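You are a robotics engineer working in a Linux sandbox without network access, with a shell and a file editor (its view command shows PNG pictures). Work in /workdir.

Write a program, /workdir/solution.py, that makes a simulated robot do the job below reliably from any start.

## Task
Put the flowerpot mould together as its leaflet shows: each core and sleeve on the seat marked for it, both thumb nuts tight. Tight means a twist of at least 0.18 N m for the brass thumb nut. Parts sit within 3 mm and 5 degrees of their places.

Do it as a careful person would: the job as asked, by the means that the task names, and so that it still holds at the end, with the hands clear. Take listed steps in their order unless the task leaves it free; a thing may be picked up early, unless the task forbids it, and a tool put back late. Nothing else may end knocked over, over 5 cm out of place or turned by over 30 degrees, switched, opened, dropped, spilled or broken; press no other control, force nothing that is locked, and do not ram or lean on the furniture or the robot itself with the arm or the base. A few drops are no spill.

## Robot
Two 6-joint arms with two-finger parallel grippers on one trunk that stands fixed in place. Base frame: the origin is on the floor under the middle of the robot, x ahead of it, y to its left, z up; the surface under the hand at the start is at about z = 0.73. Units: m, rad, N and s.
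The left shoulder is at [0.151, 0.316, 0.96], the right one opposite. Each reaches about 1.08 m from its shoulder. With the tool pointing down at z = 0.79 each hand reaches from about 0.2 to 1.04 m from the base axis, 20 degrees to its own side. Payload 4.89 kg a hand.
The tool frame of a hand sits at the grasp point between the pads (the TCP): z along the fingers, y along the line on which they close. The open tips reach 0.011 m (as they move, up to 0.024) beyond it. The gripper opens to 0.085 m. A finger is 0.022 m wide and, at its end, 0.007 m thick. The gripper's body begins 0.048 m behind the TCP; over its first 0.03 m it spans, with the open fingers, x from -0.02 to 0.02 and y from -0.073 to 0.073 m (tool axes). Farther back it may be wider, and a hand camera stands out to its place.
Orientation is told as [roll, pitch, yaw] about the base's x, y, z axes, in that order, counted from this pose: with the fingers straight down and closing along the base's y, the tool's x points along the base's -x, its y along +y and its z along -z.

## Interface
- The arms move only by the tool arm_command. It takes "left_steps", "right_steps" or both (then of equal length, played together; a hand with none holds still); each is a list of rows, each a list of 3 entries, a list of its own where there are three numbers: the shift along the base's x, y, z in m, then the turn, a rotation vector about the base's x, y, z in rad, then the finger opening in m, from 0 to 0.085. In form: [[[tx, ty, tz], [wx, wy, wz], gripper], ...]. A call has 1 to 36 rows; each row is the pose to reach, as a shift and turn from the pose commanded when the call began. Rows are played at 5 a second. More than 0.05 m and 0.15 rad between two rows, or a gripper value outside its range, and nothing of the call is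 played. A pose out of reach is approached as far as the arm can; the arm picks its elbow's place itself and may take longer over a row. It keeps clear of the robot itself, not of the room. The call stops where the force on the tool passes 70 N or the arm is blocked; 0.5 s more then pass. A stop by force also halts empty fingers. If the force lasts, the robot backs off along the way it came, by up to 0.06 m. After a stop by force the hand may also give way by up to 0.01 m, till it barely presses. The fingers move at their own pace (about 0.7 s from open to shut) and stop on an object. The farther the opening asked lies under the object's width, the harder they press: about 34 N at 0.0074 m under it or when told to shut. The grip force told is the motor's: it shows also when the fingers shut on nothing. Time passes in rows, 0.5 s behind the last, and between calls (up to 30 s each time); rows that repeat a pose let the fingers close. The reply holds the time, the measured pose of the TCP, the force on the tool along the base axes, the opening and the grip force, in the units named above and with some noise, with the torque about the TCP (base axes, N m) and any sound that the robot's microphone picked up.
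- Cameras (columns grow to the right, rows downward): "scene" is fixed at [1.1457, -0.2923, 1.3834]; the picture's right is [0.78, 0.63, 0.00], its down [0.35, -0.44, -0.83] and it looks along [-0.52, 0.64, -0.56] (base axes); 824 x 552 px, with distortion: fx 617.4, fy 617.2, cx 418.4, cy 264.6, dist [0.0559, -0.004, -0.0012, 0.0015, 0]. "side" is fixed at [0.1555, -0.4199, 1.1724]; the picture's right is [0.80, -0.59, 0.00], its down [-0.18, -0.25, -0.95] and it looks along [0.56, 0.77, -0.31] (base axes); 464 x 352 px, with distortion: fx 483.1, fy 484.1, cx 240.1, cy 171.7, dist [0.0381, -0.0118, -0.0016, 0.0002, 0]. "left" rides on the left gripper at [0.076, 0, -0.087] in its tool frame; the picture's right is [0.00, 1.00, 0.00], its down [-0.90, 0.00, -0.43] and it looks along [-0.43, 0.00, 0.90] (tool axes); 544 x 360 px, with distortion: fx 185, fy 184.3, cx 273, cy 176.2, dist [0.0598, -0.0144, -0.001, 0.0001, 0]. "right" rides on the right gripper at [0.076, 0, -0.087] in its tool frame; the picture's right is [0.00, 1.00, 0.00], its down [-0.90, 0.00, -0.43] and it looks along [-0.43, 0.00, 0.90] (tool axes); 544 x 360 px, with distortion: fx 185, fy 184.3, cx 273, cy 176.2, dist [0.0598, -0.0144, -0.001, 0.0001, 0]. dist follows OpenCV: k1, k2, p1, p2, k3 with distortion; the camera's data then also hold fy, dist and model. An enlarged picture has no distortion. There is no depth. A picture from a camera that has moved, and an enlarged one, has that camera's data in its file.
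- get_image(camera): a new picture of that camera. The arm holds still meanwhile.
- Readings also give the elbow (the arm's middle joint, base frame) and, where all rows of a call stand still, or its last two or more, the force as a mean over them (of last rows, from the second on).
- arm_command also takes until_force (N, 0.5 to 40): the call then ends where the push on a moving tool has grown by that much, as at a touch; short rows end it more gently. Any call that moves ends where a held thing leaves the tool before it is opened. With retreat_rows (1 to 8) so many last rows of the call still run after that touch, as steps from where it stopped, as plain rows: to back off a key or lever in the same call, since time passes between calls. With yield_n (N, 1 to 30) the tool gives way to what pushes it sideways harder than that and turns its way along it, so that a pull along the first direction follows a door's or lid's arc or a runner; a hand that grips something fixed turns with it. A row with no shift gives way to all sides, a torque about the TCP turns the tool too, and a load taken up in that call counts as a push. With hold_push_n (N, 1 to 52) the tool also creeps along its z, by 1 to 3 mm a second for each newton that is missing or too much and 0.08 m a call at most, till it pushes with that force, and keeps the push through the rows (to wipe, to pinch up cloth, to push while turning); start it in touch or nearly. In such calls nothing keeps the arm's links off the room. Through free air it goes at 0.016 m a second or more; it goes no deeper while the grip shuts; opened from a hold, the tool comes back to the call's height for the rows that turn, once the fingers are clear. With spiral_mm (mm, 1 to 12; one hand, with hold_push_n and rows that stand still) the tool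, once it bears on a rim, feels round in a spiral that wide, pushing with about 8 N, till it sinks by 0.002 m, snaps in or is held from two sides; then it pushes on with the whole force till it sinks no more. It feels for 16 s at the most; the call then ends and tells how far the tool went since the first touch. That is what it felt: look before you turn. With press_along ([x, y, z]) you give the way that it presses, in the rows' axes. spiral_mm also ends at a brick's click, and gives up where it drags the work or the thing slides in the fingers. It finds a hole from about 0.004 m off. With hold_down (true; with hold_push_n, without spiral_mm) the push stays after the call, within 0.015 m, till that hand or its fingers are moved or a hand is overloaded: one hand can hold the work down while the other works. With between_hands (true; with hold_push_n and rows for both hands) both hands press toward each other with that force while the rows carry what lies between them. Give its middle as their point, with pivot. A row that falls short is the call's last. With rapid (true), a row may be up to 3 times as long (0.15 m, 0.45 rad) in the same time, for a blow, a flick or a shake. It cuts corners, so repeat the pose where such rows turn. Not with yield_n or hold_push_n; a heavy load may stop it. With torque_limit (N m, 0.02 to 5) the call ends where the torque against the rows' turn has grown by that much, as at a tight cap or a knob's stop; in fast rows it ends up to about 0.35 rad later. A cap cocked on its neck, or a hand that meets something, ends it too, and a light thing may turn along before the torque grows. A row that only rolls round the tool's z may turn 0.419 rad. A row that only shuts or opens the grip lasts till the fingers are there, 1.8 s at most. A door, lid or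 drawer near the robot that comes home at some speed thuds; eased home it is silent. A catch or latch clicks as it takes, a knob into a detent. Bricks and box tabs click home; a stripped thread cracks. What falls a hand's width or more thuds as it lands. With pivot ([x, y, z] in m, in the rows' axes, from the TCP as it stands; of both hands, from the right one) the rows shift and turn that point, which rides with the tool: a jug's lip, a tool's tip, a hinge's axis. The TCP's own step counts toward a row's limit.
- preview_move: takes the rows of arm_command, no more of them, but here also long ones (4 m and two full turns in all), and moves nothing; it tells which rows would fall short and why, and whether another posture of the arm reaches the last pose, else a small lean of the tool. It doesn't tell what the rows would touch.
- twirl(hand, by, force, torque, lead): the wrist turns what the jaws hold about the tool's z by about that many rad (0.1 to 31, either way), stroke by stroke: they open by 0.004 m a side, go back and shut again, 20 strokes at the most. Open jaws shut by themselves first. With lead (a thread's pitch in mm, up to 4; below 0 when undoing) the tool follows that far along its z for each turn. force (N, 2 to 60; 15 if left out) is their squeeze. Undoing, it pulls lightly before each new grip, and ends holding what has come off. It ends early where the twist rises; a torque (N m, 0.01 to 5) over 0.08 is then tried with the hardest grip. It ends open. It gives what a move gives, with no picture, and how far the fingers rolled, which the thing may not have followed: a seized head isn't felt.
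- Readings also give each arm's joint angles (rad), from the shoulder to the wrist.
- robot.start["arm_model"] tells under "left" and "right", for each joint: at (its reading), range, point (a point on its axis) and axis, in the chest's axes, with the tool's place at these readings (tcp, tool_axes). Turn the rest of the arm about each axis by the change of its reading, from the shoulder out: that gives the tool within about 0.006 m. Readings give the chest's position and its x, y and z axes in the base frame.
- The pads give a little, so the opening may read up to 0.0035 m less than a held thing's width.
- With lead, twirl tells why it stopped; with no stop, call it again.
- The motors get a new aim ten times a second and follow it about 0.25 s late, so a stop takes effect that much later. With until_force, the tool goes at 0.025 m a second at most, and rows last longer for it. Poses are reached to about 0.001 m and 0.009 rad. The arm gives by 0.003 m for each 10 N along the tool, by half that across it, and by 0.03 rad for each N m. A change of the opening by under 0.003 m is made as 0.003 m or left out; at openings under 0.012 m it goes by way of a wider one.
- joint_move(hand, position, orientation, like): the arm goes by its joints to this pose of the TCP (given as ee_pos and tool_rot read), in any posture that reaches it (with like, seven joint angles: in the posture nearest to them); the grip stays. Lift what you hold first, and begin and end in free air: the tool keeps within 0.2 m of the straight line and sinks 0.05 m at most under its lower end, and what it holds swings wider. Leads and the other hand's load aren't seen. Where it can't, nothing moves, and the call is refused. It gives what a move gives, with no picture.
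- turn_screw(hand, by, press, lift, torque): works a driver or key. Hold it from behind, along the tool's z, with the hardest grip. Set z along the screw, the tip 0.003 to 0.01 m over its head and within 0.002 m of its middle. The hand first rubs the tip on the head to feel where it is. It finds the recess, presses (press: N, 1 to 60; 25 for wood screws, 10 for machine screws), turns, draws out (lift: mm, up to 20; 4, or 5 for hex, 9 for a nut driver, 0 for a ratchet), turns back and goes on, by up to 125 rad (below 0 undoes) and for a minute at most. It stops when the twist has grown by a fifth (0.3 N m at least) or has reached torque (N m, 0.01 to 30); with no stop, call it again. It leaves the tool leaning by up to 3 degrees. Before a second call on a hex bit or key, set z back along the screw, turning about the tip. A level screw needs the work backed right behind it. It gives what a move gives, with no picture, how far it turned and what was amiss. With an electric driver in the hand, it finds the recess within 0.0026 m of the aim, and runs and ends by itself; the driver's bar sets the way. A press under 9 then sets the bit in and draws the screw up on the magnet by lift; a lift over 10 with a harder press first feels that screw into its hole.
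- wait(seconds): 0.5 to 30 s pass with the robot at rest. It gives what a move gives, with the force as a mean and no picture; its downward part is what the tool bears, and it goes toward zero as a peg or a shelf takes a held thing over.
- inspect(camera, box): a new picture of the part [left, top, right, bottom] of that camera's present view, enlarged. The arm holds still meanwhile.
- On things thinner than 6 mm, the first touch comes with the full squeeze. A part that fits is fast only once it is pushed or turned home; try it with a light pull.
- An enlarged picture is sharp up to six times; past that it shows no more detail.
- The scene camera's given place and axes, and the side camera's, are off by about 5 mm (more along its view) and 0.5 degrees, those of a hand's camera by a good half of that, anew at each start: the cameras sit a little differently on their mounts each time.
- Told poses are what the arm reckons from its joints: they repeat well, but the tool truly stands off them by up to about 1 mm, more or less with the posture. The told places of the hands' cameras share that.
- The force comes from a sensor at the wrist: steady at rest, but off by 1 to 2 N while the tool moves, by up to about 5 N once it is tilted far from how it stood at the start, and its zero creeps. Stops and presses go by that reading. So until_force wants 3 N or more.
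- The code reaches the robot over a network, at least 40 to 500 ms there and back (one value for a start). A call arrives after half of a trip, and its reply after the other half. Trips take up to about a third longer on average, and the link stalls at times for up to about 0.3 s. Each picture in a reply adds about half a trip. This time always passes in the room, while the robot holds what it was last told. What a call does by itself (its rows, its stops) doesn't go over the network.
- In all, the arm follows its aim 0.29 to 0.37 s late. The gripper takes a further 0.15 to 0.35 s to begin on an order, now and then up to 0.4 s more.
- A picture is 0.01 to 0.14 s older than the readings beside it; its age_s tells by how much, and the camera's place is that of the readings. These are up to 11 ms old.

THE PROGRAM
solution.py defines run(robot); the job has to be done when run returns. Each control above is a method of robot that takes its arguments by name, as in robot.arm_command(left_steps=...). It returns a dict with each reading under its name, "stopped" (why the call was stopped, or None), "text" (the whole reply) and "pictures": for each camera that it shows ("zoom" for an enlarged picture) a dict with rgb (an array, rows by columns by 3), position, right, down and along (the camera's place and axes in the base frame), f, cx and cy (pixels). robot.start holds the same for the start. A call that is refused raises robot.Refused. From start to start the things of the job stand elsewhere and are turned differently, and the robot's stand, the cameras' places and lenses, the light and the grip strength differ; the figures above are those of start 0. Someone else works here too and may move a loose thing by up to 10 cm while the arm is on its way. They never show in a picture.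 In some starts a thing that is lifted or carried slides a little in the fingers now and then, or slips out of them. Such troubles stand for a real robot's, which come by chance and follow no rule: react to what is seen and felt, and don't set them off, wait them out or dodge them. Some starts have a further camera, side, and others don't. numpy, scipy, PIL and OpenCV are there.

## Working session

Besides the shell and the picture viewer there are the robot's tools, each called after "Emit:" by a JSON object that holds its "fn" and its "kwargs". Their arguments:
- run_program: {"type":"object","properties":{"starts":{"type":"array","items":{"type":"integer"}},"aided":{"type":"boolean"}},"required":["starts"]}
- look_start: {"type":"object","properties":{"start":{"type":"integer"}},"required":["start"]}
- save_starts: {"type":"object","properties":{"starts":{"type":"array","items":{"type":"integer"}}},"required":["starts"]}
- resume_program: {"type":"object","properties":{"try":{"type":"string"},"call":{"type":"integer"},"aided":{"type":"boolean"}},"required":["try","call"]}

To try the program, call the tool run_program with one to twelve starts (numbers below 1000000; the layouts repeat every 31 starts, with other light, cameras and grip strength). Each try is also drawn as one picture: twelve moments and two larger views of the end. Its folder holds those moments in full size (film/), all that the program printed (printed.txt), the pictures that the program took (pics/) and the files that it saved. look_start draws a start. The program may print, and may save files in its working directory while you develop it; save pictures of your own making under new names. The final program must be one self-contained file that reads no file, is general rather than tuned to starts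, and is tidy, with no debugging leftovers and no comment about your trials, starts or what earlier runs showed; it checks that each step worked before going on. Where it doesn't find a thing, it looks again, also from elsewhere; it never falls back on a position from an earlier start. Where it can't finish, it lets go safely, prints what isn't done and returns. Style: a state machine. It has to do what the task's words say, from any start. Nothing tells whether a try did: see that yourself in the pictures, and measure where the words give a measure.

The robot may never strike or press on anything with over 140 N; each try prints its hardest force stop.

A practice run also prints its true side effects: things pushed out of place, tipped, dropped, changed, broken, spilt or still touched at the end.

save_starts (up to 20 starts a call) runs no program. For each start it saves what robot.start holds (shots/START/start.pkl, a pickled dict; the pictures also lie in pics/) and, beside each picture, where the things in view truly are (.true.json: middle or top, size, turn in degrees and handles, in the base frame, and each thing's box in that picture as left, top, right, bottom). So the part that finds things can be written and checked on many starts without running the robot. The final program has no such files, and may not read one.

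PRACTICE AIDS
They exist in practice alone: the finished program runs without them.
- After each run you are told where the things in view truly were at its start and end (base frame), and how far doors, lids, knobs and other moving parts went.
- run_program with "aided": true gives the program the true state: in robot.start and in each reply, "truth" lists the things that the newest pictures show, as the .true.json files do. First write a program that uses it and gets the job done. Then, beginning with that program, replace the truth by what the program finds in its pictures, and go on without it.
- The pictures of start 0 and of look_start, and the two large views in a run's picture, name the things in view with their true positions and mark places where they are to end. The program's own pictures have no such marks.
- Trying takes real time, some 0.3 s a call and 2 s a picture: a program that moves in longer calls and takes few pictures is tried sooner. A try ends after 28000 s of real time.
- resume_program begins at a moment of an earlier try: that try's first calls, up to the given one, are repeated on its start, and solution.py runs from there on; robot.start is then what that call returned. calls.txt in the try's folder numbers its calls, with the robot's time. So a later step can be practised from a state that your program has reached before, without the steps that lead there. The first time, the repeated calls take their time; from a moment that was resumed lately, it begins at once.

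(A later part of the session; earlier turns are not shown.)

```bash
cd /workdir && cat src/80_job.py
```

```text
# ---------------------------------------------------------------- the job

@dataclass(eq=False)
class Step:
    kind: Kind
    place: str
    seat: tuple              # in the plate's frame
    entry: float             # height over its seat at which the part meets its counterpart
    layer: int               # each layer covers the one before
    part: Part = None        # set once the part is seen to sit there
    tight: bool = False
    reviewed: bool = False
    tries: int = 0


def leaflet_steps():
    sizes = ("small", "medium", "large")
    studs = (("left stud", STUD_Y), ("right stud", -STUD_Y))
    clamp = SPACER.height + BAR.height
    cores = [Step(sort, f"{size} seat", (0.0, y, 0.0), sort.peg, 0) for sort, size, y in zip(CORES, sizes, SEATS)]
    return (cores[::-1]
            + [Step(sort, f"{size} seat", (0.0, y, 0.0), inner.height, 1)
               for sort, inner, size, y in zip(SLEEVES, CORES, sizes, SEATS)]
            + [Step(SPACER, stud, (0.0, y, 0.0), STUD_HEIGHT, 1) for stud, y in studs]
            + [Step(BAR, "studs", (0.0, 0.0, SPACER.height), STUD_HEIGHT - SPACER.height, 2)]
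            + [Step(NUT, stud, (0.0, y, clamp), STUD_HEIGHT - clamp, 3) for stud, y in studs]
            + [Step(CUP, f"{size} sleeve's hole", (0.0, y, clamp), CUP.peg, 3) for size, y in zip(sizes, SEATS)])


class State(Enum):
    PARK = auto()
    FIND_PLATE = auto()
    CALIBRATE = auto()
    SURVEY = auto()
    CHOOSE = auto()
    LOCATE = auto()
    SEARCH = auto()
    GRASP = auto()
    NUDGE = auto()
    SET_ASIDE = auto()
    CARRY = auto()
    INSERT = auto()
    TIGHTEN = auto()
    CHECK = auto()
    REVIEW = auto()
    RECOVER = auto()
    RETREAT = auto()
    DONE = auto()


RIGHT_PARK = np.array([0.45, -0.35, 1.08])
BENCH_MIDDLE = np.array([0.59, 0.36, TABLE_GUESS + PLATE_HEIGHT])
OVERVIEWS = ((0.62, 0.33, 1.05, 0.0, 0.44, 0.0), (0.66, 0.25, 1.1, 0.0, 0.3, 0.0), (0.55, 0.35, 1.1, 0.0, 0.2, 0.0))
# Where the camera looks at the plate from: (sideways shift, distance, lean, yaw).
CALIBRATION_VIEWS = ((-0.15, 0.22, 0.25, 0.0), (0.05, 0.22, 0.25, 0.0), (0.0, 0.2, 0.55, -1.57),
                     (0.0, 0.19, 0.0, -1.57), (0.0, 0.2, -0.3, 0.0), (0.0, 0.19, 0.0, 1.57), (0.0, 0.22, 0.3, 2.5))
CORNERS = np.array([(1, 1, 0), (1, -1, 0), (-1, -1, 0), (-1, 1, 0)])
QUARTER_HALF, TILE_HALF = 0.13, 0.07
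# The middles of the squares in which a lost part is looked for, in the plate's frame: on the table, on the mould.
TILES = ([(x, y, 0.002) for x in np.linspace(-0.24, 0.24, 5) for y in np.linspace(-0.32, 0.2, 5)]
         + [(0.0, y, 0.048) for y in (-0.055, 0.055)])
SURE_LEAD, FAINT_LEAD = 0.7, 0.45
BORNE_OUT = {NUT: 0.37, BAR: 0.68}           # the support that proves a lead, where it is not one half
HOVER = 0.06
NUT_TORQUES = (0.26, 0.26, 0.26, 0.26, 0.23, 0.2)    # lower at last, for fingers that slip on the knurl
MOST_TRIES = 24


class Assembly:
    """The state machine: each state is the method of its name and gives the next state."""

    def __init__(self, robot):
        self.robot = robot
        self.hand = Hand(robot)
        self.steps = leaflet_steps()
        self.room = None
        self.step = self.steps[0]
        self.part = None         # the part in work, as last seen or left; without support it is only a guess
        self.grip = None         # how it lies in the fingers, while it is held
        self.rest = None         # the tilt at which it is to be set aside, if it is

    def run(self):
        state = State.PARK
        while state is not State.DONE:
            self.step.tries += state in (State.LOCATE, State.RECOVER)
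            if self.step.tries > MOST_TRIES:
                state = State.RETREAT
            try:
                state = getattr(self, state.name.lower())()
            except (Trouble, self.robot.Refused) as trouble:
                print(f"{state.name}: {trouble}")
                state = State.DONE if state is State.RETREAT else State.RECOVER

    # ------------------------------------------------------------ what is known

    def loose(self, sort):
        seated = [step.part for step in self.steps]
        return [part for part in self.room.parts if part.kind is sort and part not in seated]

    def open_steps(self, sort):
        return [step for step in self.steps if step.kind is sort and step.part is None]

    def wanted(self):
        return list(dict.fromkeys(step.kind for step in self.steps if step.part is None))

    def seated(self, step):
        """The part of a step as it is to sit."""
        return Part(step.kind, self.room.point(*step.seat), rot_z(self.room.yaw + np.pi / 2), 1.0)

    def sits(self, part, step):
        """Whether a part that was seen completes a step."""
        seated = self.seated(step)
        off = np.linalg.norm(part.origin - seated.origin)
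        if part.kind is NUT:
            return part.upright and off < 1.2 * MM and step.tight
        aligned = part.kind is not BAR or abs(wrap(part.yaw - seated.yaw, np.pi)) < 0.03
        return part.upright and off < 2.2 * MM and aligned

    def on_stud(self, part, step):
        return part.kind is NUT and part.upright and flat_distance(part.origin, self.seated(step).origin) < 2 * MM

    def forget(self):
        self.room.parts = [part for part in self.room.parts if part is not self.part]

    def believe(self, part):
        self.forget()
        self.part = part
        self.room.parts.append(part)

    def layer(self):
        return [step for step in self.steps if step.layer == self.step.layer]

    def complete(self):
        """Books the step as done and gives the next state."""
        self.believe(self.seated(self.step))
        self.step.part = self.part
        return State.REVIEW if all(step.part for step in self.layer()) else State.CHOOSE

    def height_over_seat(self):
        return in_base(self.grip, self.hand.pose).origin[2] - self.seated(self.step).origin[2]

    def setting_pose(self):
        pose, cost = plan_setting(self.room, self.grip, self.seated(self.step), self.hand.aim)
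        if not np.isfinite(cost):
            raise Trouble(f"no room for this grip at the {self.step.place}")
        return pose

    # ------------------------------------------------------------ moving

    def route(self, goal):
        hand, grip = self.hand, self.grip
        shape, step = (loaded_shape(grip, grip.width), 0.018) if grip else (hand_shape(hand.asked), 0.03)
        return None if goal is None else plan_route(self.room, hand.aim, goal, shape, step, low=bool(grip))

    def travel(self, goal):
        route = self.route(goal)
        if route is None:
            raise Trouble("no clear way")
        self.hand.travel(route)
        if not self.hand.is_at(goal, 5 * MM, 0.04):
            self.room.shunned.append(goal)
            raise Trouble("the arm fell short")

    def go_look(self, point, distance, slant=0.0, side=np.pi):
        """Takes the camera to where it sees a point; tells whether there was a way."""
        self.hand.asked = WIDE_OPEN
        route = self.route(plan_look(self.room, point, distance, self.hand.aim, slant, self.room.yaw + side))
        if route is not None:
            self.hand.travel(route)
        return route is not None

    def put_down(self):
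        """Takes the held part to be standing where it is."""
        part = squared(in_base(self.grip, self.hand.pose))
        self.believe(self.room.rested(part) or part)
        self.grip = None

    def back_off(self, width):
        """Opens the fingers a little wider than `width` and draws them up."""
        self.hand.set_opening(max(self.hand.asked, width + RELEASE_PLAY))
        self.hand.rise(HOVER, 0.02)

    # ------------------------------------------------------------ seeing

    def look_round(self, centre, half):
        """A picture of the square round a point, with the parts that stand in it."""
        square = centre + half * CORNERS @ self.room.axes.T
        return self.hand.look(np.vstack([square, square + SPACER.height * UP]))

    def look_at(self, part):
        return self.hand.look((part_points(part)[:, None] + 0.01 * CORNERS).reshape(-1, 3))

    def detect(self, view, centre, reach, kinds):
        """Enters the loose parts that a picture shows within `reach` of a point, and gives them."""
        room, found, fresh = self.room, [], []
        for sort in kinds:
            home = room.place(home_of(sort))
            if beside(home, centre) < 1.42 * reach:
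                found += filter(room.at_home, find(view, sort, np.append(centre[:2], home[-1]), reach))
        for part in best_first(found):
            rivals = [other for other in room.parts if overlap(part, other)]
            if all(other in self.loose(other.kind) and other not in fresh
                   and (other.kind is part.kind or other.support < part.support) for other in rivals):
                room.parts = [other for other in room.parts if other not in rivals] + [part]
                fresh.append(part)
        return fresh

    def scan(self, centre, slant):
        """Looks over a quarter of the work area."""
        self.go_look(centre, 0.38, slant)
        self.detect(self.look_round(centre, QUARTER_HALF + 0.06), centre, QUARTER_HALF + 0.01, [BAR])
        for tile in centre + QUARTER_HALF / 2 * CORNERS @ self.room.axes.T:
            self.detect(self.look_round(tile, TILE_HALF + 0.01), tile, TILE_HALF,
                        [sort for sort in self.wanted() if sort is not BAR])

    def leads(self):
        """Where the lost part may be, the likeliest first; it looks round as more are asked for."""
        room, last = self.room, self.part
        sort, beneath = last.kind, np.append(last.middle[:2], room.ground(last.middle) + 0.016)
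        yield centred(sort, beneath, last.axes)
        tiles = sorted([beneath] + [room.point(*tile) for tile in TILES], key=lambda tile: flat_distance(tile, beneath))
        for slant in (0.0, 0.5):
            faint = []
            for tile in tiles:
                if not self.go_look(tile, 0.36 - 0.12 * slant, slant):
                    continue
                view = self.look_round(tile - 0.016 * UP, TILE_HALF + 0.01 + 0.06 * (sort is BAR))
                found = best_first(spot(view, sort, tile, TILE_HALF, partial(room.has_room, sort)))
                yield from (lead for lead in found if lead.support > SURE_LEAD)
                faint += [lead for lead in found if FAINT_LEAD < lead.support <= SURE_LEAD]
            yield from sorted(faint, key=lambda lead: flat_distance(lead.middle, beneath) - lead.support)[:8]

    def examine(self, lead):
        """Looks at a lead from four sides; gives the part as it lies there, or None."""
        room = self.room
        distance, half = (0.28, 0.11) if lead.kind is BAR else (0.2, 0.04)
        views = [self.look_round(lead.middle - 0.016 * UP, half)
                 for side in np.arange(4) * np.pi / 2 if self.go_look(lead.middle, distance, 0.55, side)]
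        if len(views) < 2:
            return None
        has_room = partial(room.has_room, lead.kind)
        part = measure(views, lead, has_room)
        part = best_of([part, measure(views, part, has_room)])
        debug('examined', views[0], part, room.local(lead.middle) * 1000, round(lead.support, 2), room.local(part.middle) * 1000, np.degrees(part.tilt))
        return room.rested(squared(part)) if part.support > BORNE_OUT.get(part.kind, 0.5) else None

    def follow_part(self, grip):
        """Looks at the part that is to be taken and gives the pose that grips it where it is seen."""
        view = self.look_at(self.part)
        seen = confirm(view, self.part)
        debug('close', view, seen or self.part, (seen.origin - self.part.origin) * 1000 if seen else None)
        if seen is None:
            raise Trouble(f"the {grip.kind.name} is not where it was")
        self.believe(seen)
        return poses_for(grip, seen.middle, seen.axes, [0.0])[0]

    def measure_grip(self):
        """Sees how the part lies in the fingers now."""
        part = in_base(self.grip, self.hand.pose)
        view = self.look_at(part)
        stiffness = SLIDING if part.kind is BAR else STANDING
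        part = refine([view], part, [outline_of(part, view)], (2.5, 1.5, 0.8, 0.5), stiffness)
        debug('grip', view, part, (in_tool(part, self.hand.pose).origin - self.grip.origin) * 1000)
        if part.support < 0.4:
            raise Trouble(f"the {part.kind.name} has shifted in the fingers")
        self.grip = in_tool(part, self.hand.pose)
        self.hand.middles.append(self.grip.origin[1])

    def check_grip(self):
        if not self.hand.holds(self.grip.width):
            raise Trouble(f"the {self.grip.kind.name} is not in the hand")

    def seen_sitting(self, step):
        view = self.look_at(self.seated(step))
        seen = confirm(view, self.seated(step))
        debug('check', view, seen or self.seated(step), (seen.origin - self.seated(step).origin) * 1000 if seen else None)
        return seen is not None and self.sits(seen, step)

    # ------------------------------------------------------------ states

    def park(self):
        """Takes the right hand out of the way."""
        shift = RIGHT_PARK - self.robot.start["right_ee_pos"]
        count = int(np.linalg.norm(shift) / 0.045) + 1
        self.robot.arm_command(right_steps=[[(shift * (k + 1) / count).tolist(), [0.0, 0.0, 0.0], WIDE_OPEN]
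                                            for k in range(count)])
        return State.FIND_PLATE

    def find_plate(self):
        for pose in OVERVIEWS:
            self.hand.move(np.array(pose))
            view = self.hand.look(BENCH_MIDDLE + CORNERS[::2] * (0.2, 0.28, 0.0))
            guess, score = match_plate(view, BENCH_MIDDLE, 0.22, wrap(np.arange(60) * np.pi / 30), 3 * MM)
            if score > 0.6:
                self.room = Room(measure_plate(view, guess)[0])
                return State.CALIBRATE
        print("the base plate is not to be seen")
        return State.RETREAT

    def calibrate(self):
        """Measures the plate, and with it how the camera sits on the hand."""
        room, views, poses = self.room, [], []
        for shift, distance, lean, yaw in CALIBRATION_VIEWS:
            self.hand.move(viewing_pose(room.point(0.0, shift), distance, lean, room.yaw + yaw, 0.2))
            view = self.hand.look(np.array([room.point(*corner) for corner in CORNERS * (0.045, 0.105, 0.0)]))
            pose, support = measure_plate(view, np.append(room.origin, room.yaw))
            if support > 0.4:
                views.append(view)
                poses.append(pose)
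        if len(views) < 4:
            raise Trouble("the base plate could not be measured")
        mount, plate, miss = calibrate(views, poses)
        debug('calibrated', mount * 1000, plate, miss, len(views))
        if miss > 1.0:
            raise Trouble("the views of the base plate disagree")
        self.hand.mount, self.room = mount, Room(plate)
        return State.SURVEY

    def survey(self):
        """Finds the leaflet and the loose parts, from a second angle where one is missing."""
        room = self.room
        for slant in (0.0, 0.3, 0.6):
            self.go_look(room.point(0.14, 0.0, -PLATE_HEIGHT), 0.36, slant)
            line = measure_leaflet(self.look_round(room.point(0.27, 0.06, -PLATE_HEIGHT), 0.2), room)
            if line:
                room.leaflet = line
                break
        for slant, corner in product((0.0, 0.35), CORNERS):
            if not slant or any(len(self.loose(sort)) < len(self.open_steps(sort)) for sort in self.wanted()):
                self.scan(room.point(*(QUARTER_HALF * corner + (0.02, 0.0, -PLATE_HEIGHT))), slant)
        debug('survey', room.leaflet, [(p.kind.name[:7], np.round(room.local(p.origin)[:2] * 1000).astype(int).tolist(), round(float(p.support), 2)) for p in room.parts])
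        return State.CHOOSE

    def choose(self):
        if not self.wanted():
            return State.RETREAT
        sort = self.wanted()[0]
        self.room.start_afresh()
        self.step = self.open_steps(sort)[0]
        self.part = best_of(self.loose(sort) + [replace(self.seated(self.step), support=0.0)])
        return State.LOCATE

    def locate(self):
        """Looks at the chosen part and its neighbours, and wider if it has gone from there."""
        sort, centre = self.part.kind, self.part.origin
        self.forget()
        if not (self.part.support and self.room.at_home(self.part)):
            return State.SEARCH
        for reach, distance, slant in ((0.06, 0.22, 0.0), (0.12, 0.34, 0.0), (0.12, 0.3, 0.35)):
            self.go_look(centre, distance, slant)
            view = self.look_round(centre, max(reach + 0.02, 0.11 * (sort is BAR)))
            found = [part for part in self.detect(view, centre, reach, self.wanted()) if part.kind is sort]
            if found:
                self.part = min(found, key=lambda part: flat_distance(part.origin, centre))
                debug('located', view, self.part, (self.part.origin - centre) * 1000)
                return State.GRASP if flat_distance(self.part.origin, centre) < 0.02 else State.LOCATE
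        return State.SEARCH

    def search(self):
        """Finds a part that may lie anywhere and anyhow."""
        sort = self.part.kind
        part = next(filter(None, map(self.examine, self.leads())), None)
        if part is None:
            print(f"a {sort.name} is not to be found")
            return State.CHOOSE if self.loose(sort) else State.RETREAT
        self.believe(part)
        self.step = next((step for step in self.open_steps(sort) if self.sits(part, step) or self.on_stud(part, step)),
                         self.step)
        return self.complete() if self.sits(part, self.step) else State.GRASP

    def grasp(self):
        hand, room, step = self.hand, self.room, self.step
        on_stud, pegged = self.on_stud(self.part, step), lowest(self.part) < room.floor(self.part) - 5 * MM
        if len(room.shunned) % 3 == 2 and not (on_stud or room.at_home(self.part)):
            return State.NUDGE               # two ways of taking it have failed
        planner = partial(plan_grasp, room, self.part, self.seated(step), hand.aim)
        plan = planner() or planner(cramped=True)
        if plan is None and not (on_stud or pegged):
            return State.NUDGE
        if plan is None or (on_stud and plan.rest is not None):
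            room.shunned.clear()
            raise Trouble(f"no room to take the {step.kind.name}")
        debug('plan', plan.pose, plan.opening, plan.rest)
        self.believe(replace(in_base(plan.grip, plan.pose), support=self.part.support))
        grip = replace(plan.grip, origin=plan.grip.origin + (0.0, hand.middle, 0.0))
        hand.asked = plan.opening
        self.travel(raised(plan.pose, HOVER))
        room.shunned.append(plan.pose)       # till the part is in the hand
        pose = self.follow_part(grip)
        hand.move(raised(pose, HOVER))
        if hand.lower(pose, 6.0, [0.0]) and hand.pose[2] - pose[2] > 1.5 * MM:
            raise Trouble("the fingers met something")
        hand.settle(self.follow_part(grip))
        hand.set_opening(grip.width - SQUEEZE)
        debug('gripped', hand.opening, grip.width)
        if not hand.holds(grip.width):
            hand.set_opening(plan.opening)
            raise Trouble(f"the {step.kind.name} is not in the hand")
        room.shunned.pop()
        self.grip, self.rest = in_tool(self.part, hand.pose), plan.rest
        self.grip.origin[1] = grip.origin[1]
        self.forget()
        if on_stud:
            return State.INSERT
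        hand.rise(step.kind.peg + HEADROOM, 0.01)
        return State.CARRY if self.rest is None else State.SET_ASIDE

    def nudge(self):
        """Pushes a part that the fingers can't get round a little way into the open."""
        hand, part = self.hand, self.part
        plan = plan_nudge(self.room, part)
        if plan is None:
            self.room.start_afresh()
            raise Trouble(f"no room to push the {part.kind.name}")
        start, end = plan
        debug('nudge', start * 1000, (end - start) * 1000)
        hand.asked = 0.0
        self.travel(raised(start, HOVER))
        self.room.shunned.append(start)
        if hand.lower(start, 5.0, [0.0]):
            raise Trouble("the fingers met something")
        ahead = unit(end - start)
        if not hand.follow(poses_between(hand.aim, end, 4 * MM), until_force=6.0):
            self.room.blocked.append(ahead[:3])
        self.room.shunned.clear()
        pushed = (hand.pose - start) @ ahead - (part.middle - start[:3]) @ ahead[:3] + part.kind.radius + 0.01
        self.believe(replace(part, origin=part.origin + max(pushed, 0.0) * ahead[:3], support=0.0))
        hand.move(hand.aim - 3 * MM * ahead)
        hand.rise(HOVER, 0.02)
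        return State.LOCATE

    def set_aside(self):
        """Rests the part on a free spot, from where it can be taken in a better grip."""
        hand, width = self.hand, self.grip.width
        pose, _ = plan_parking(self.room, self.grip, self.rest or 0.0, hand.aim)
        self.travel(None if pose is None else raised(pose, HEADROOM))
        hand.lower(raised(pose, -0.014), 4.0, np.arange(0.0, 0.03, 0.006))
        debug('aside', (hand.pose - pose) * 1000, self.room.local(pose[:3]) * 1000)
        if abs(hand.pose[2] - pose[2]) > 2.5 * MM or not hand.holds(width):
            self.grip.support = 0.0
        self.put_down()
        self.back_off(width)
        return State.LOCATE

    def carry(self):
        self.travel(raised(self.setting_pose(), self.step.entry + HEADROOM))
        self.check_grip()
        self.measure_grip()
        self.hand.settle(raised(self.setting_pose(), self.step.entry + 4 * MM))
        return State.INSERT

    def insert(self):
        hand, step, width = self.hand, self.step, self.grip.width
        hand.lower(raised(hand.aim, -self.height_over_seat() - 3 * MM), 5.0, [3 * MM, step.entry + 3 * MM])
        debug('lowered', self.height_over_seat() * 1000)
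        self.check_grip()
        if step.kind is NUT:
            return State.TIGHTEN
        for stuck in (1.5 * MM, 4.5 * MM):
            if self.height_over_seat() > stuck:
                hand.feel_in()
                debug('spiral', self.height_over_seat() * 1000, hand.stopped[29:70] if hand.stopped else None)
                self.check_grip()
        if self.height_over_seat() > step.entry - 2 * MM:
            raise Trouble(f"the {step.kind.name} does not go in")
        self.put_down()
        self.back_off(width)
        return State.CHECK

    def tighten(self):
        hand, step = self.hand, self.step
        home = np.append(self.seated(step).origin[:2], hand.pose[2] - self.height_over_seat())
        self.put_down()
        for torque in NUT_TORQUES:
            step.tight = hand.screw(torque)
            debug('twirl', (hand.pose[:3] - home) * 1000, hand.stopped)
            if step.tight or hand.opening < 2 * NUT.radius:
                break
            hand.settle(np.array([*home[:2], max(hand.aim[2], home[2]), 0.0, 0.0, hand.aim[5]]))
        self.back_off(2 * NUT.radius)
        return State.CHECK

    def check(self):
        if self.seen_sitting(self.step):
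            return self.complete()
        self.part.support = 0.0
        return State.LOCATE

    def review(self):
        """Looks over a finished layer before it is covered or left."""
        self.go_look(self.room.point(0.0, 0.0, self.step.seat[2]), 0.24)
        for step in [step for step in self.layer() if not step.reviewed]:
            step.reviewed = True
            if not self.seen_sitting(step):
                self.step, self.part, step.part = step, step.part, None
                self.part.support = 0.0
                return State.LOCATE
        return State.CHOOSE

    def recover(self):
        """Sets down what may still hang in the fingers, and gets the hand clear."""
        hand = self.hand
        if self.part is None:
            return State.FIND_PLATE
        if self.grip:
            hand.set_opening(0.0)
            debug('held?', hand.opening, self.room.local(in_base(self.grip, hand.pose).middle) * 1000)
            sag = 0.008 if self.grip.support else 0.0
            self.grip = replace(in_tool(in_base(self.grip, hand.pose), raised(hand.pose, sag)), support=0.0)
            if hand.opening > 4 * MM:
                return State.SET_ASIDE
            self.put_down()
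        self.back_off(2 * self.part.kind.radius)
        return State.CHOOSE if self.step.part else State.LOCATE

    def retreat(self):
        """Says what isn't done, lets go of what is held and takes the hand away."""
        hand = self.hand
        for step in self.steps:
            if step.part is None:
                print(f"not done: {step.kind.name} on the {step.place}")
        if self.grip:
            hand.lower(raised(hand.aim, self.room.table - lowest(in_base(self.grip, hand.pose)) - 0.014), 4.0, [0.014])
            self.back_off(self.grip.width)
        hand.rise(0.25, 0.04)
        return State.DONE


def run(robot):
    Assembly(robot).run()
```

```bash
cd /workdir && cat src/45_astray.py src/70_hand.py; ls dev; cat dev/build.sh dev/final.sh; sed -n 80,250p runs/029_start2342/calls.txt | awk '{printf "%s:%s:%s ", $1,$2,substr($4,1,3)}'
```

```text
# ---------------------------------------------------------------- parts that lie anyhow

def all_attitudes(sort):
    """Axes in even steps over all that look different."""
    if sort is BAR:
        return [rot_z(yaw) for yaw in BAR_YAWS]
    tilts = np.linspace(0.0, np.pi, 13)[:7 if sort is SPACER else 13]
    return [attitude(tilt, toward) for tilt in tilts
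            for toward in np.linspace(0.0, 2 * np.pi, int(24 * np.sin(tilt)) + 1, endpoint=False)]


def cast(view, points, height):
    """Where the camera's rays through points meet a level plane."""
    rays = points - view.position
    return view.position + rays * (height - view.position[2]) / rays[..., 2:]


def search(views, sort, centre, reach, rise, attitudes):
    """Spots within `reach` of `centre` and `rise` of its height, and how well each attitude shows at each."""
    step = 2 * MM if sort is BAR else max(sort.height + sort.peg, 2 * sort.radius) / 20
    ticks = [np.arange(-round(half / step), round(half / step) + 1) * step for half in (reach, reach, rise)]
    spots = centre + np.stack(np.meshgrid(*ticks, indexing="ij"), -1)
    scores = np.zeros((len(attitudes),) + spots.shape[:3], np.float32)
    for view in views:
        cells = np.round((cast(view, spots, centre[2]) - centre)[..., :2] / step).astype(int)
        half = np.abs(cells).max() + (50 if sort is BAR else 16)
        image, _, seen = view.ground(centre, half * step, step / 3)
        edges = edge_field(cv2.blur(image, (3, 3))[::3, ::3]) * seen[::3, ::3]
        for score, axes in zip(scores, attitudes):
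            part = centred(sort, centre, axes)
            outline = moved(outline_of(part, view, True), axes, part.origin)
            flat = cast(view, outline[:, :3], centre[2])
            along = unit(cast(view, outline[:, :3] + 1e-4 * outline[:, 3:], centre[2]) - flat)
            score += outline_score(edges, np.hstack([flat - centre, along]), step)[tuple((cells + half).T)].T
    return spots, scores / len(views)


def guesses(sort, spots, scores, attitudes, count):
    """The best-scoring poses that differ clearly in attitude."""
    spots, scores = spots.reshape(-1, 3), scores.reshape(len(attitudes), -1)
    chosen = []
    for k in np.argsort(-scores.max(1)):
        if len(chosen) < count and all(other.axes[:, 2] @ attitudes[k][:, 2] < 0.93 for other in chosen):
            chosen.append(centred(sort, spots[np.argmax(scores[k])], attitudes[k]))
    return chosen


def polish(views, part, stages=((3, 2), (1.5, 1), (0.8, 0.6))):
    """A tumbled part's pose fitted to the views; its outline is drawn anew at each stage."""
    for reaches in stages:
        part = refine(views, part, [outline_of(part, view, True) for view in views], reaches, TUMBLED)
    return part


def bore_support(views, part):
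    """The share of the rims of a part's openings that lies on an edge."""
    on_edge = [np.zeros(1, bool)]
    for view in views:
        for rim in bore_outlines(part.kind, part.local(view.position)):
            rim = moved(rim, part.axes, part.origin)
            edges = view.edges(rim, 1.5 * MM)
            edges[2][edges[2]] = np.abs(misses(view, rim, edges)) * view.pixel_size(part.origin) < 0.5 * MM
            on_edge.append(edges[2])
    return np.concatenate(on_edge).mean()


def colour_share(view, part):
    """The share of a part's picture that has its colour."""
    sort = part.kind
    heights = np.linspace(-sort.peg, sort.height, 12)[1:-1]
    inner = np.vstack([circle(0.5 * np.interp(h, *sort.profile.T[::-1]), h, count=8) for h in heights])
    return has_tint(view.colours(moved(inner, part.axes, part.origin)[:, :3]), sort.tint).mean()


def spot(view, sort, centre, reach, has_room):
    """What might be a part of this kind in one view; the height of each is only a guess."""
    attitudes = all_attitudes(sort)
    spots, scores = search([view], sort, centre, reach, 0.0, attitudes)
    tint = has_tint(view.colours(spots[:, :, 0]), sort.tint).astype(np.float32)
    score = (scores.max(0)[..., 0] + 0.3 * cv2.blur(tint, (9, 9))) * has_room(spots[:, :, 0])
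    found = []
    for i, j in peaks(score, 0.4, 5, 5):
        near = np.s_[max(i - 4, 0):i + 5, max(j - 4, 0):j + 5]
        part = best_of([polish([view], guess)
                        for guess in guesses(sort, spots[near], scores[(slice(None), *near)], attitudes, 8)])
        found.append(replace(centred(sort, cast(view, part.middle, centre[2]), part.axes),
                             support=part.support * colour_share(view, part)))
    return found


def measure(views, lead, has_room):
    """The pose of a part near `lead` as several views have it."""
    sort, attitudes = lead.kind, all_attitudes(lead.kind)
    if sort is BAR:
        attitudes = [rot_z(lead.yaw + yaw) @ turn([0.0, pitch, 0.0]) @ turn([roll, 0.0, 0.0])
                     for yaw in np.linspace(-0.06, 0.06, 5) for pitch in np.linspace(-0.36, 0.36, 13)
                     for roll in (-0.5, 0.0, 0.5)]
    spots, scores = search(views, sort, lead.middle, 0.016, 0.03, attitudes)
    part = best_of([polish(views, guess) for guess in guesses(sort, spots, scores * has_room(spots), attitudes, 8)])
    nudges = np.vstack([np.eye(3), -np.eye(3)]) * 1.2 * MM
    for _ in range(2):
        part = best_of([part] + [polish(views, replace(part, origin=part.origin + nudge), [(0.8, 0.6, 0.6)])
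                                 for nudge in nudges])
    if sort is NUT or sort in SLEEVES:
        part = max(part, polish(views, part.end_for_end(), [(0.8, 0.6)]), key=lambda each: bore_support(views, each))
    enough = 0.4 if sort is SPACER else 1.0       # steel mirrors what is round it
    part.support *= min(max(colour_share(view, part) for view in views) / enough, 1.0)
    return part


def squared(part):
    """A measured part with its y level, and exactly upright or upside down if it is nearly so."""
    if part.kind is SPACER and part.tilt > np.pi / 2:
        part = part.end_for_end()
    tilt, toward = part.tilt, np.arctan2(part.axes[1, 2], part.axes[0, 2])
    if part.kind is BAR:
        axes = part.axes if abs(part.axes[2, 0]) > 0.02 or tilt > 0.06 else rot_z(part.yaw)
    else:
        axes = attitude(tilt, toward) if np.sin(tilt) > 0.07 else attitude(np.pi * round(tilt / np.pi), 0.0)
    return replace(centred(part.kind, part.middle, axes), support=part.support)


# ---------------------------------------------------------------- the hand

SQUEEZE = 0.008                  # asked opening under a part's width, for the full grip
CEILING = TABLE_GUESS + 0.27     # high enough to be clear of everything
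THREAD_LEAD = 1.0                # mm


class Trouble(Exception):
    """Something that did not go as planned."""


class Hand:
    """The left hand: its last readings, its moves and its camera."""

    def __init__(self, robot):
        self.robot = robot
        self.note(robot.start)
        self.asked = WIDE_OPEN
        self.mount = np.zeros(6)
        self.middles = []                    # where held parts were seen along the line of closing
        self.first_picture, self.first_pose = robot.start["pictures"]["left"], self.pose

    @property
    def middle(self):
        return float(np.median(self.middles)) if self.middles else 0.0

    def note(self, reply):
        roll, lean, yaw = reply["left_tool_rot"]
        joints = reply["left_joint angles"]
        unwound = joints[-1] - joints[0]
        self.pose = np.array([*reply["left_ee_pos"], roll, lean, unwound + wrap(yaw - unwound)])
        self.aim = self.pose                 # what the arm is taken to be commanded to
        self.opening = reply["left_opening"]
        self.stopped = reply["stopped"]

    def holds(self, width):
        return abs(self.opening - width + 1.5 * MM) < 3 * MM

    def is_at(self, pose, shift, angle):
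        return np.all(np.abs(self.pose - pose) < (shift,) * 3 + (angle,) * 3)

    def follow(self, poses, **options):
        """Plays poses; tells whether it got through without a stop."""
        for first in range(0, len(poses), 30):
            piece = poses[first:first + 30]
            turns = Rotation.from_matrix(tool_axes(piece) @ tool_axes(self.aim).T).as_rotvec()
            rows = [[shift.tolist(), spin.tolist(), self.asked]
                    for shift, spin in zip(piece[:, :3] - self.aim[:3], turns)]
            self.note(self.robot.arm_command(left_steps=rows + rows[-1:], **options))
            if self.stopped:
                return False
            if self.is_at(piece[-1], 1.5 * MM, 0.012):
                self.aim = piece[-1]
        return True

    def travel(self, poses):
        """A way through free air, where nothing may stop the arm."""
        if not self.follow(poses):
            raise Trouble(self.stopped)

    def move(self, goal, step=0.04):
        if np.abs(goal - self.aim).max() > 0.2 * MM:
            self.travel(poses_between(self.aim, goal, step))

    def rise(self, by, step):
        self.move(raised(self.aim, np.clip(CEILING - self.aim[2], 0.0, by)), step)

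    def settle(self, goal):
        """Goes to a pose and works off the joints' stickiness."""
        self.move(goal)
        for _ in range(4):
            miss = self.pose - goal
            if np.hypot(*miss[:2]) < 0.3 * MM:
                break
            self.aim = self.aim + miss * (0.6, 0.6, 0.0, 0.0, 0.0, 0.0)
            self.travel(goal[None])

    def lower(self, goal, force, gently):
        """Goes down to a pose, slowly near the heights `gently` over it; tells whether something was touched."""
        heights = [self.aim[2] - goal[2]]
        while heights[-1] > 0:
            near = any(-2 * MM < heights[-1] - height < 6 * MM for height in gently)
            heights.append(max(heights[-1] - (1.2 * MM if near else 4 * MM), 0.0))
        return not self.follow(np.array([raised(goal, height) for height in heights]), until_force=force)

    def set_opening(self, opening):
        self.asked = float(np.clip(opening, 0.0, WIDE_OPEN))
        self.follow(self.aim[None])

    def feel_in(self):
        """Presses what it holds down and feels round for the way in."""
        self.note(self.robot.arm_command(left_steps=[[[0.0] * 3, [0.0] * 3, self.asked]] * 3, hold_push_n=10,
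                                         spiral_mm=3, press_along=[0.0, 0.0, -1.0]))

    def screw(self, torque):
        """Turns a nut down, some three turns at a go; tells whether the twist rose to `torque`."""
        self.note(self.robot.twirl(hand="left", by=31, force=20, torque=torque, lead=THREAD_LEAD))
        self.asked = self.opening
        return "torque" in (self.stopped or "")

    def look(self, points):
        """An enlarged picture that just holds the points."""
        first = self.first_picture
        carried = tool_axes(self.pose) @ tool_axes(self.first_pose).T
        camera = {key: carried @ first[key] for key in ("right", "down", "along")}
        camera["position"] = self.pose[:3] + carried @ (first["position"] - self.first_pose[:3])
        pixels = View({**first, **camera}, self.mount).project(points)
        low, high, size = pixels.min(0), pixels.max(0), np.array(first["rgb"].shape[1::-1])
        half = size / 2 * np.clip(np.max((high - low) / size), 1 / 6, 1)
        middle = np.clip((low + high) / 2, half, size - half)
        box = np.round(np.append(middle - half, middle + half)).astype(int).tolist()
        return View(self.robot.inspect(camera="left", box=box)["pictures"]["zoom"], self.mount)
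a.out
a1.py
a2.py
a3.py
b.out
ba.py
build.sh
cal7.pkl
e1.py
ex0.pkl
ex1.pkl
exam.pkl
exp_drop.py
final.sh
final_v1.py
geo.py
leaf.pkl
lib.py
lib0.py
m.png
m2.png
mont.py
odd.sh
prof.out
rec.py
sheet.py
sheet0.png
sheet12.png
sheet18.png
sheet24.png
sheet30.png
sheet6.png
src_v1
sub.py
t1.py
t10.py
t11.py
t12.py
t13.py
t14.py
t15.py
t16.py
t17.py
t18.py
t19.py
t2.py
t20.py
t21.py
t22.py
t23.py
t24.py
t25.py
t26.py
t3.py
t4.py
t5.py
t6.py
t7.out
t7.pkl
t7.py
t8.out
t8.py
t9.py
tail.py
tr.py
x6.pkl
x_block.py
x_one.py
x_reach.py
x_short.py
x_torque.py
#!/bin/bash
# [INJECT=p] [EXTRA=file] build.sh [run-dir call STATE]
cd /workdir; cat src/*.py dev/tail.py $EXTRA > solution.py
[ -n "$INJECT" ] && echo "_INJECT = $INJECT" >> solution.py
if [ -n "$1" ]; then python3 - "$@" <<'PY'
import sys,pickle,base64
S=pickle.load(open(f'runs/{sys.argv[1]}/states.pkl','rb')); k=(int(sys.argv[2]),sys.argv[3])
open('solution.py','a').write(f"\n_RESUME = ({k[0]}, {k[1]!r}, {base64.b64encode(S[k])!r})\n")
PY
fi
python3 -c "import solution" && wc -l solution.py
#!/bin/bash
# the final program: the sources without their debug lines
cd /workdir; cat src/*.py | grep -v '^\s*debug(' > solution.py
python3 -c "import solution" && wc -l solution.py && awk 'length>120{print FILENAME": "FNR": "length}' solution.py; grep -n debug solution.py
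80:104.7:ins 81:107.9:arm 82:107.9:ins 83:114.5:arm 84:114.6:ins 85:119.6:arm 86:119.6:ins 87:120.8:arm 88:122.5:arm 89:128.6:arm 90:128.7:ins 91:131.8:arm 92:131.8:ins 93:138.3:arm 94:138.4:ins 95:143.0:arm 96:143.1:ins 97:144.3:arm 98:146.0:arm 99:152.2:arm 100:152.2:ins 101:155.2:arm 102:155.3:ins 103:161.9:arm 104:162.0:ins 105:167.4:arm 106:167.5:ins 107:168.7:arm 108:170.4:arm 109:177.1:arm 110:177.2:ins 111:180.0:arm 112:180.1:ins 113:186.2:arm 114:186.3:ins 115:195.0:arm 116:195.0:ins 117:196.2:arm 118:197.8:arm 119:200.0:arm 120:200.1:ins 121:203.0:arm 122:203.1:ins 123:209.5:arm 124:209.6:ins 125:216.4:arm 126:216.5:ins 127:219.4:arm 128:219.5:ins 129:222.3:arm 130:222.4:ins 131:224.9:arm 132:225.0:ins 133:232.7:arm 134:232.8:ins 135:235.4:arm 136:235.5:ins 137:238.7:arm 138:238.8:ins 139:241.4:arm 140:241.5:ins 141:244.2:arm 142:244.3:ins 143:247.5:arm 144:247.5:ins 145:251.8:arm 146:251.8:ins 147:254.4:arm 148:254.5:ins 149:257.3:arm 150:257.4:ins 151:259.2:arm 152:259.3:ins 153:263.2:arm 154:263.3:ins 155:267.0:arm 156:267.1:ins 157:269.9:arm 158:270.0:ins 159:274.5:arm 160:274.6:ins 161:278.3:arm 162:278.4:ins 163:281.3:arm 164:281.3:ins 165:286.4:arm 166:286.4:ins 167:291.8:arm 168:291.9:ins 169:295.5:arm 170:295.7:ins 171:298.4:arm 172:298.5:ins 173:302.1:arm 174:302.2:ins 175:306.4:arm 176:306.5:ins 177:311.6:arm 178:311.6:ins 179:315.5:arm 180:315.5:ins 181:318.0:arm 182:318.1:ins 183:321.5:arm 184:321.5:ins 185:325.5:arm 186:325.6:ins 187:330.6:arm 188:330.7:ins 189:336.1:arm 190:336.2:ins 191:339.9:arm 192:340.0:ins 193:343.8:arm 194:343.8:ins 195:346.7:arm 196:346.8:ins 197:349.7:arm 198:349.8:ins 199:353.2:arm 200:353.2:ins 201:357.2:arm 202:357.3:ins 203:360.2:arm 204:360.3:ins 205:363.3:arm 206:363.4:ins 207:365.4:arm 208:365.5:ins 209:369.8:arm 210:369.9:ins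 211:374.2:arm 212:374.4:ins 213:378.1:arm 214:378.2:ins 215:383.0:arm 216:383.1:ins 217:386.8:arm 218:386.9:ins 219:389.7:arm 220:389.8:ins 221:394.4:arm 222:394.5:ins 223:399.3:arm 224:399.4:ins 225:402.6:arm 226:402.7:ins 227:405.8:arm 228:405.9:ins 229:409.3:arm 230:409.4:ins 231:413.2:arm 232:413.3:ins 233:417.7:arm 234:417.8:ins 235:420.9:arm 236:421.0:ins 237:424.2:arm 238:424.3:ins 239:428.5:arm 240:428.6:ins 241:433.5:arm 242:433.6:ins 243:438.8:arm 244:438.8:ins 245:441.0:arm 
```

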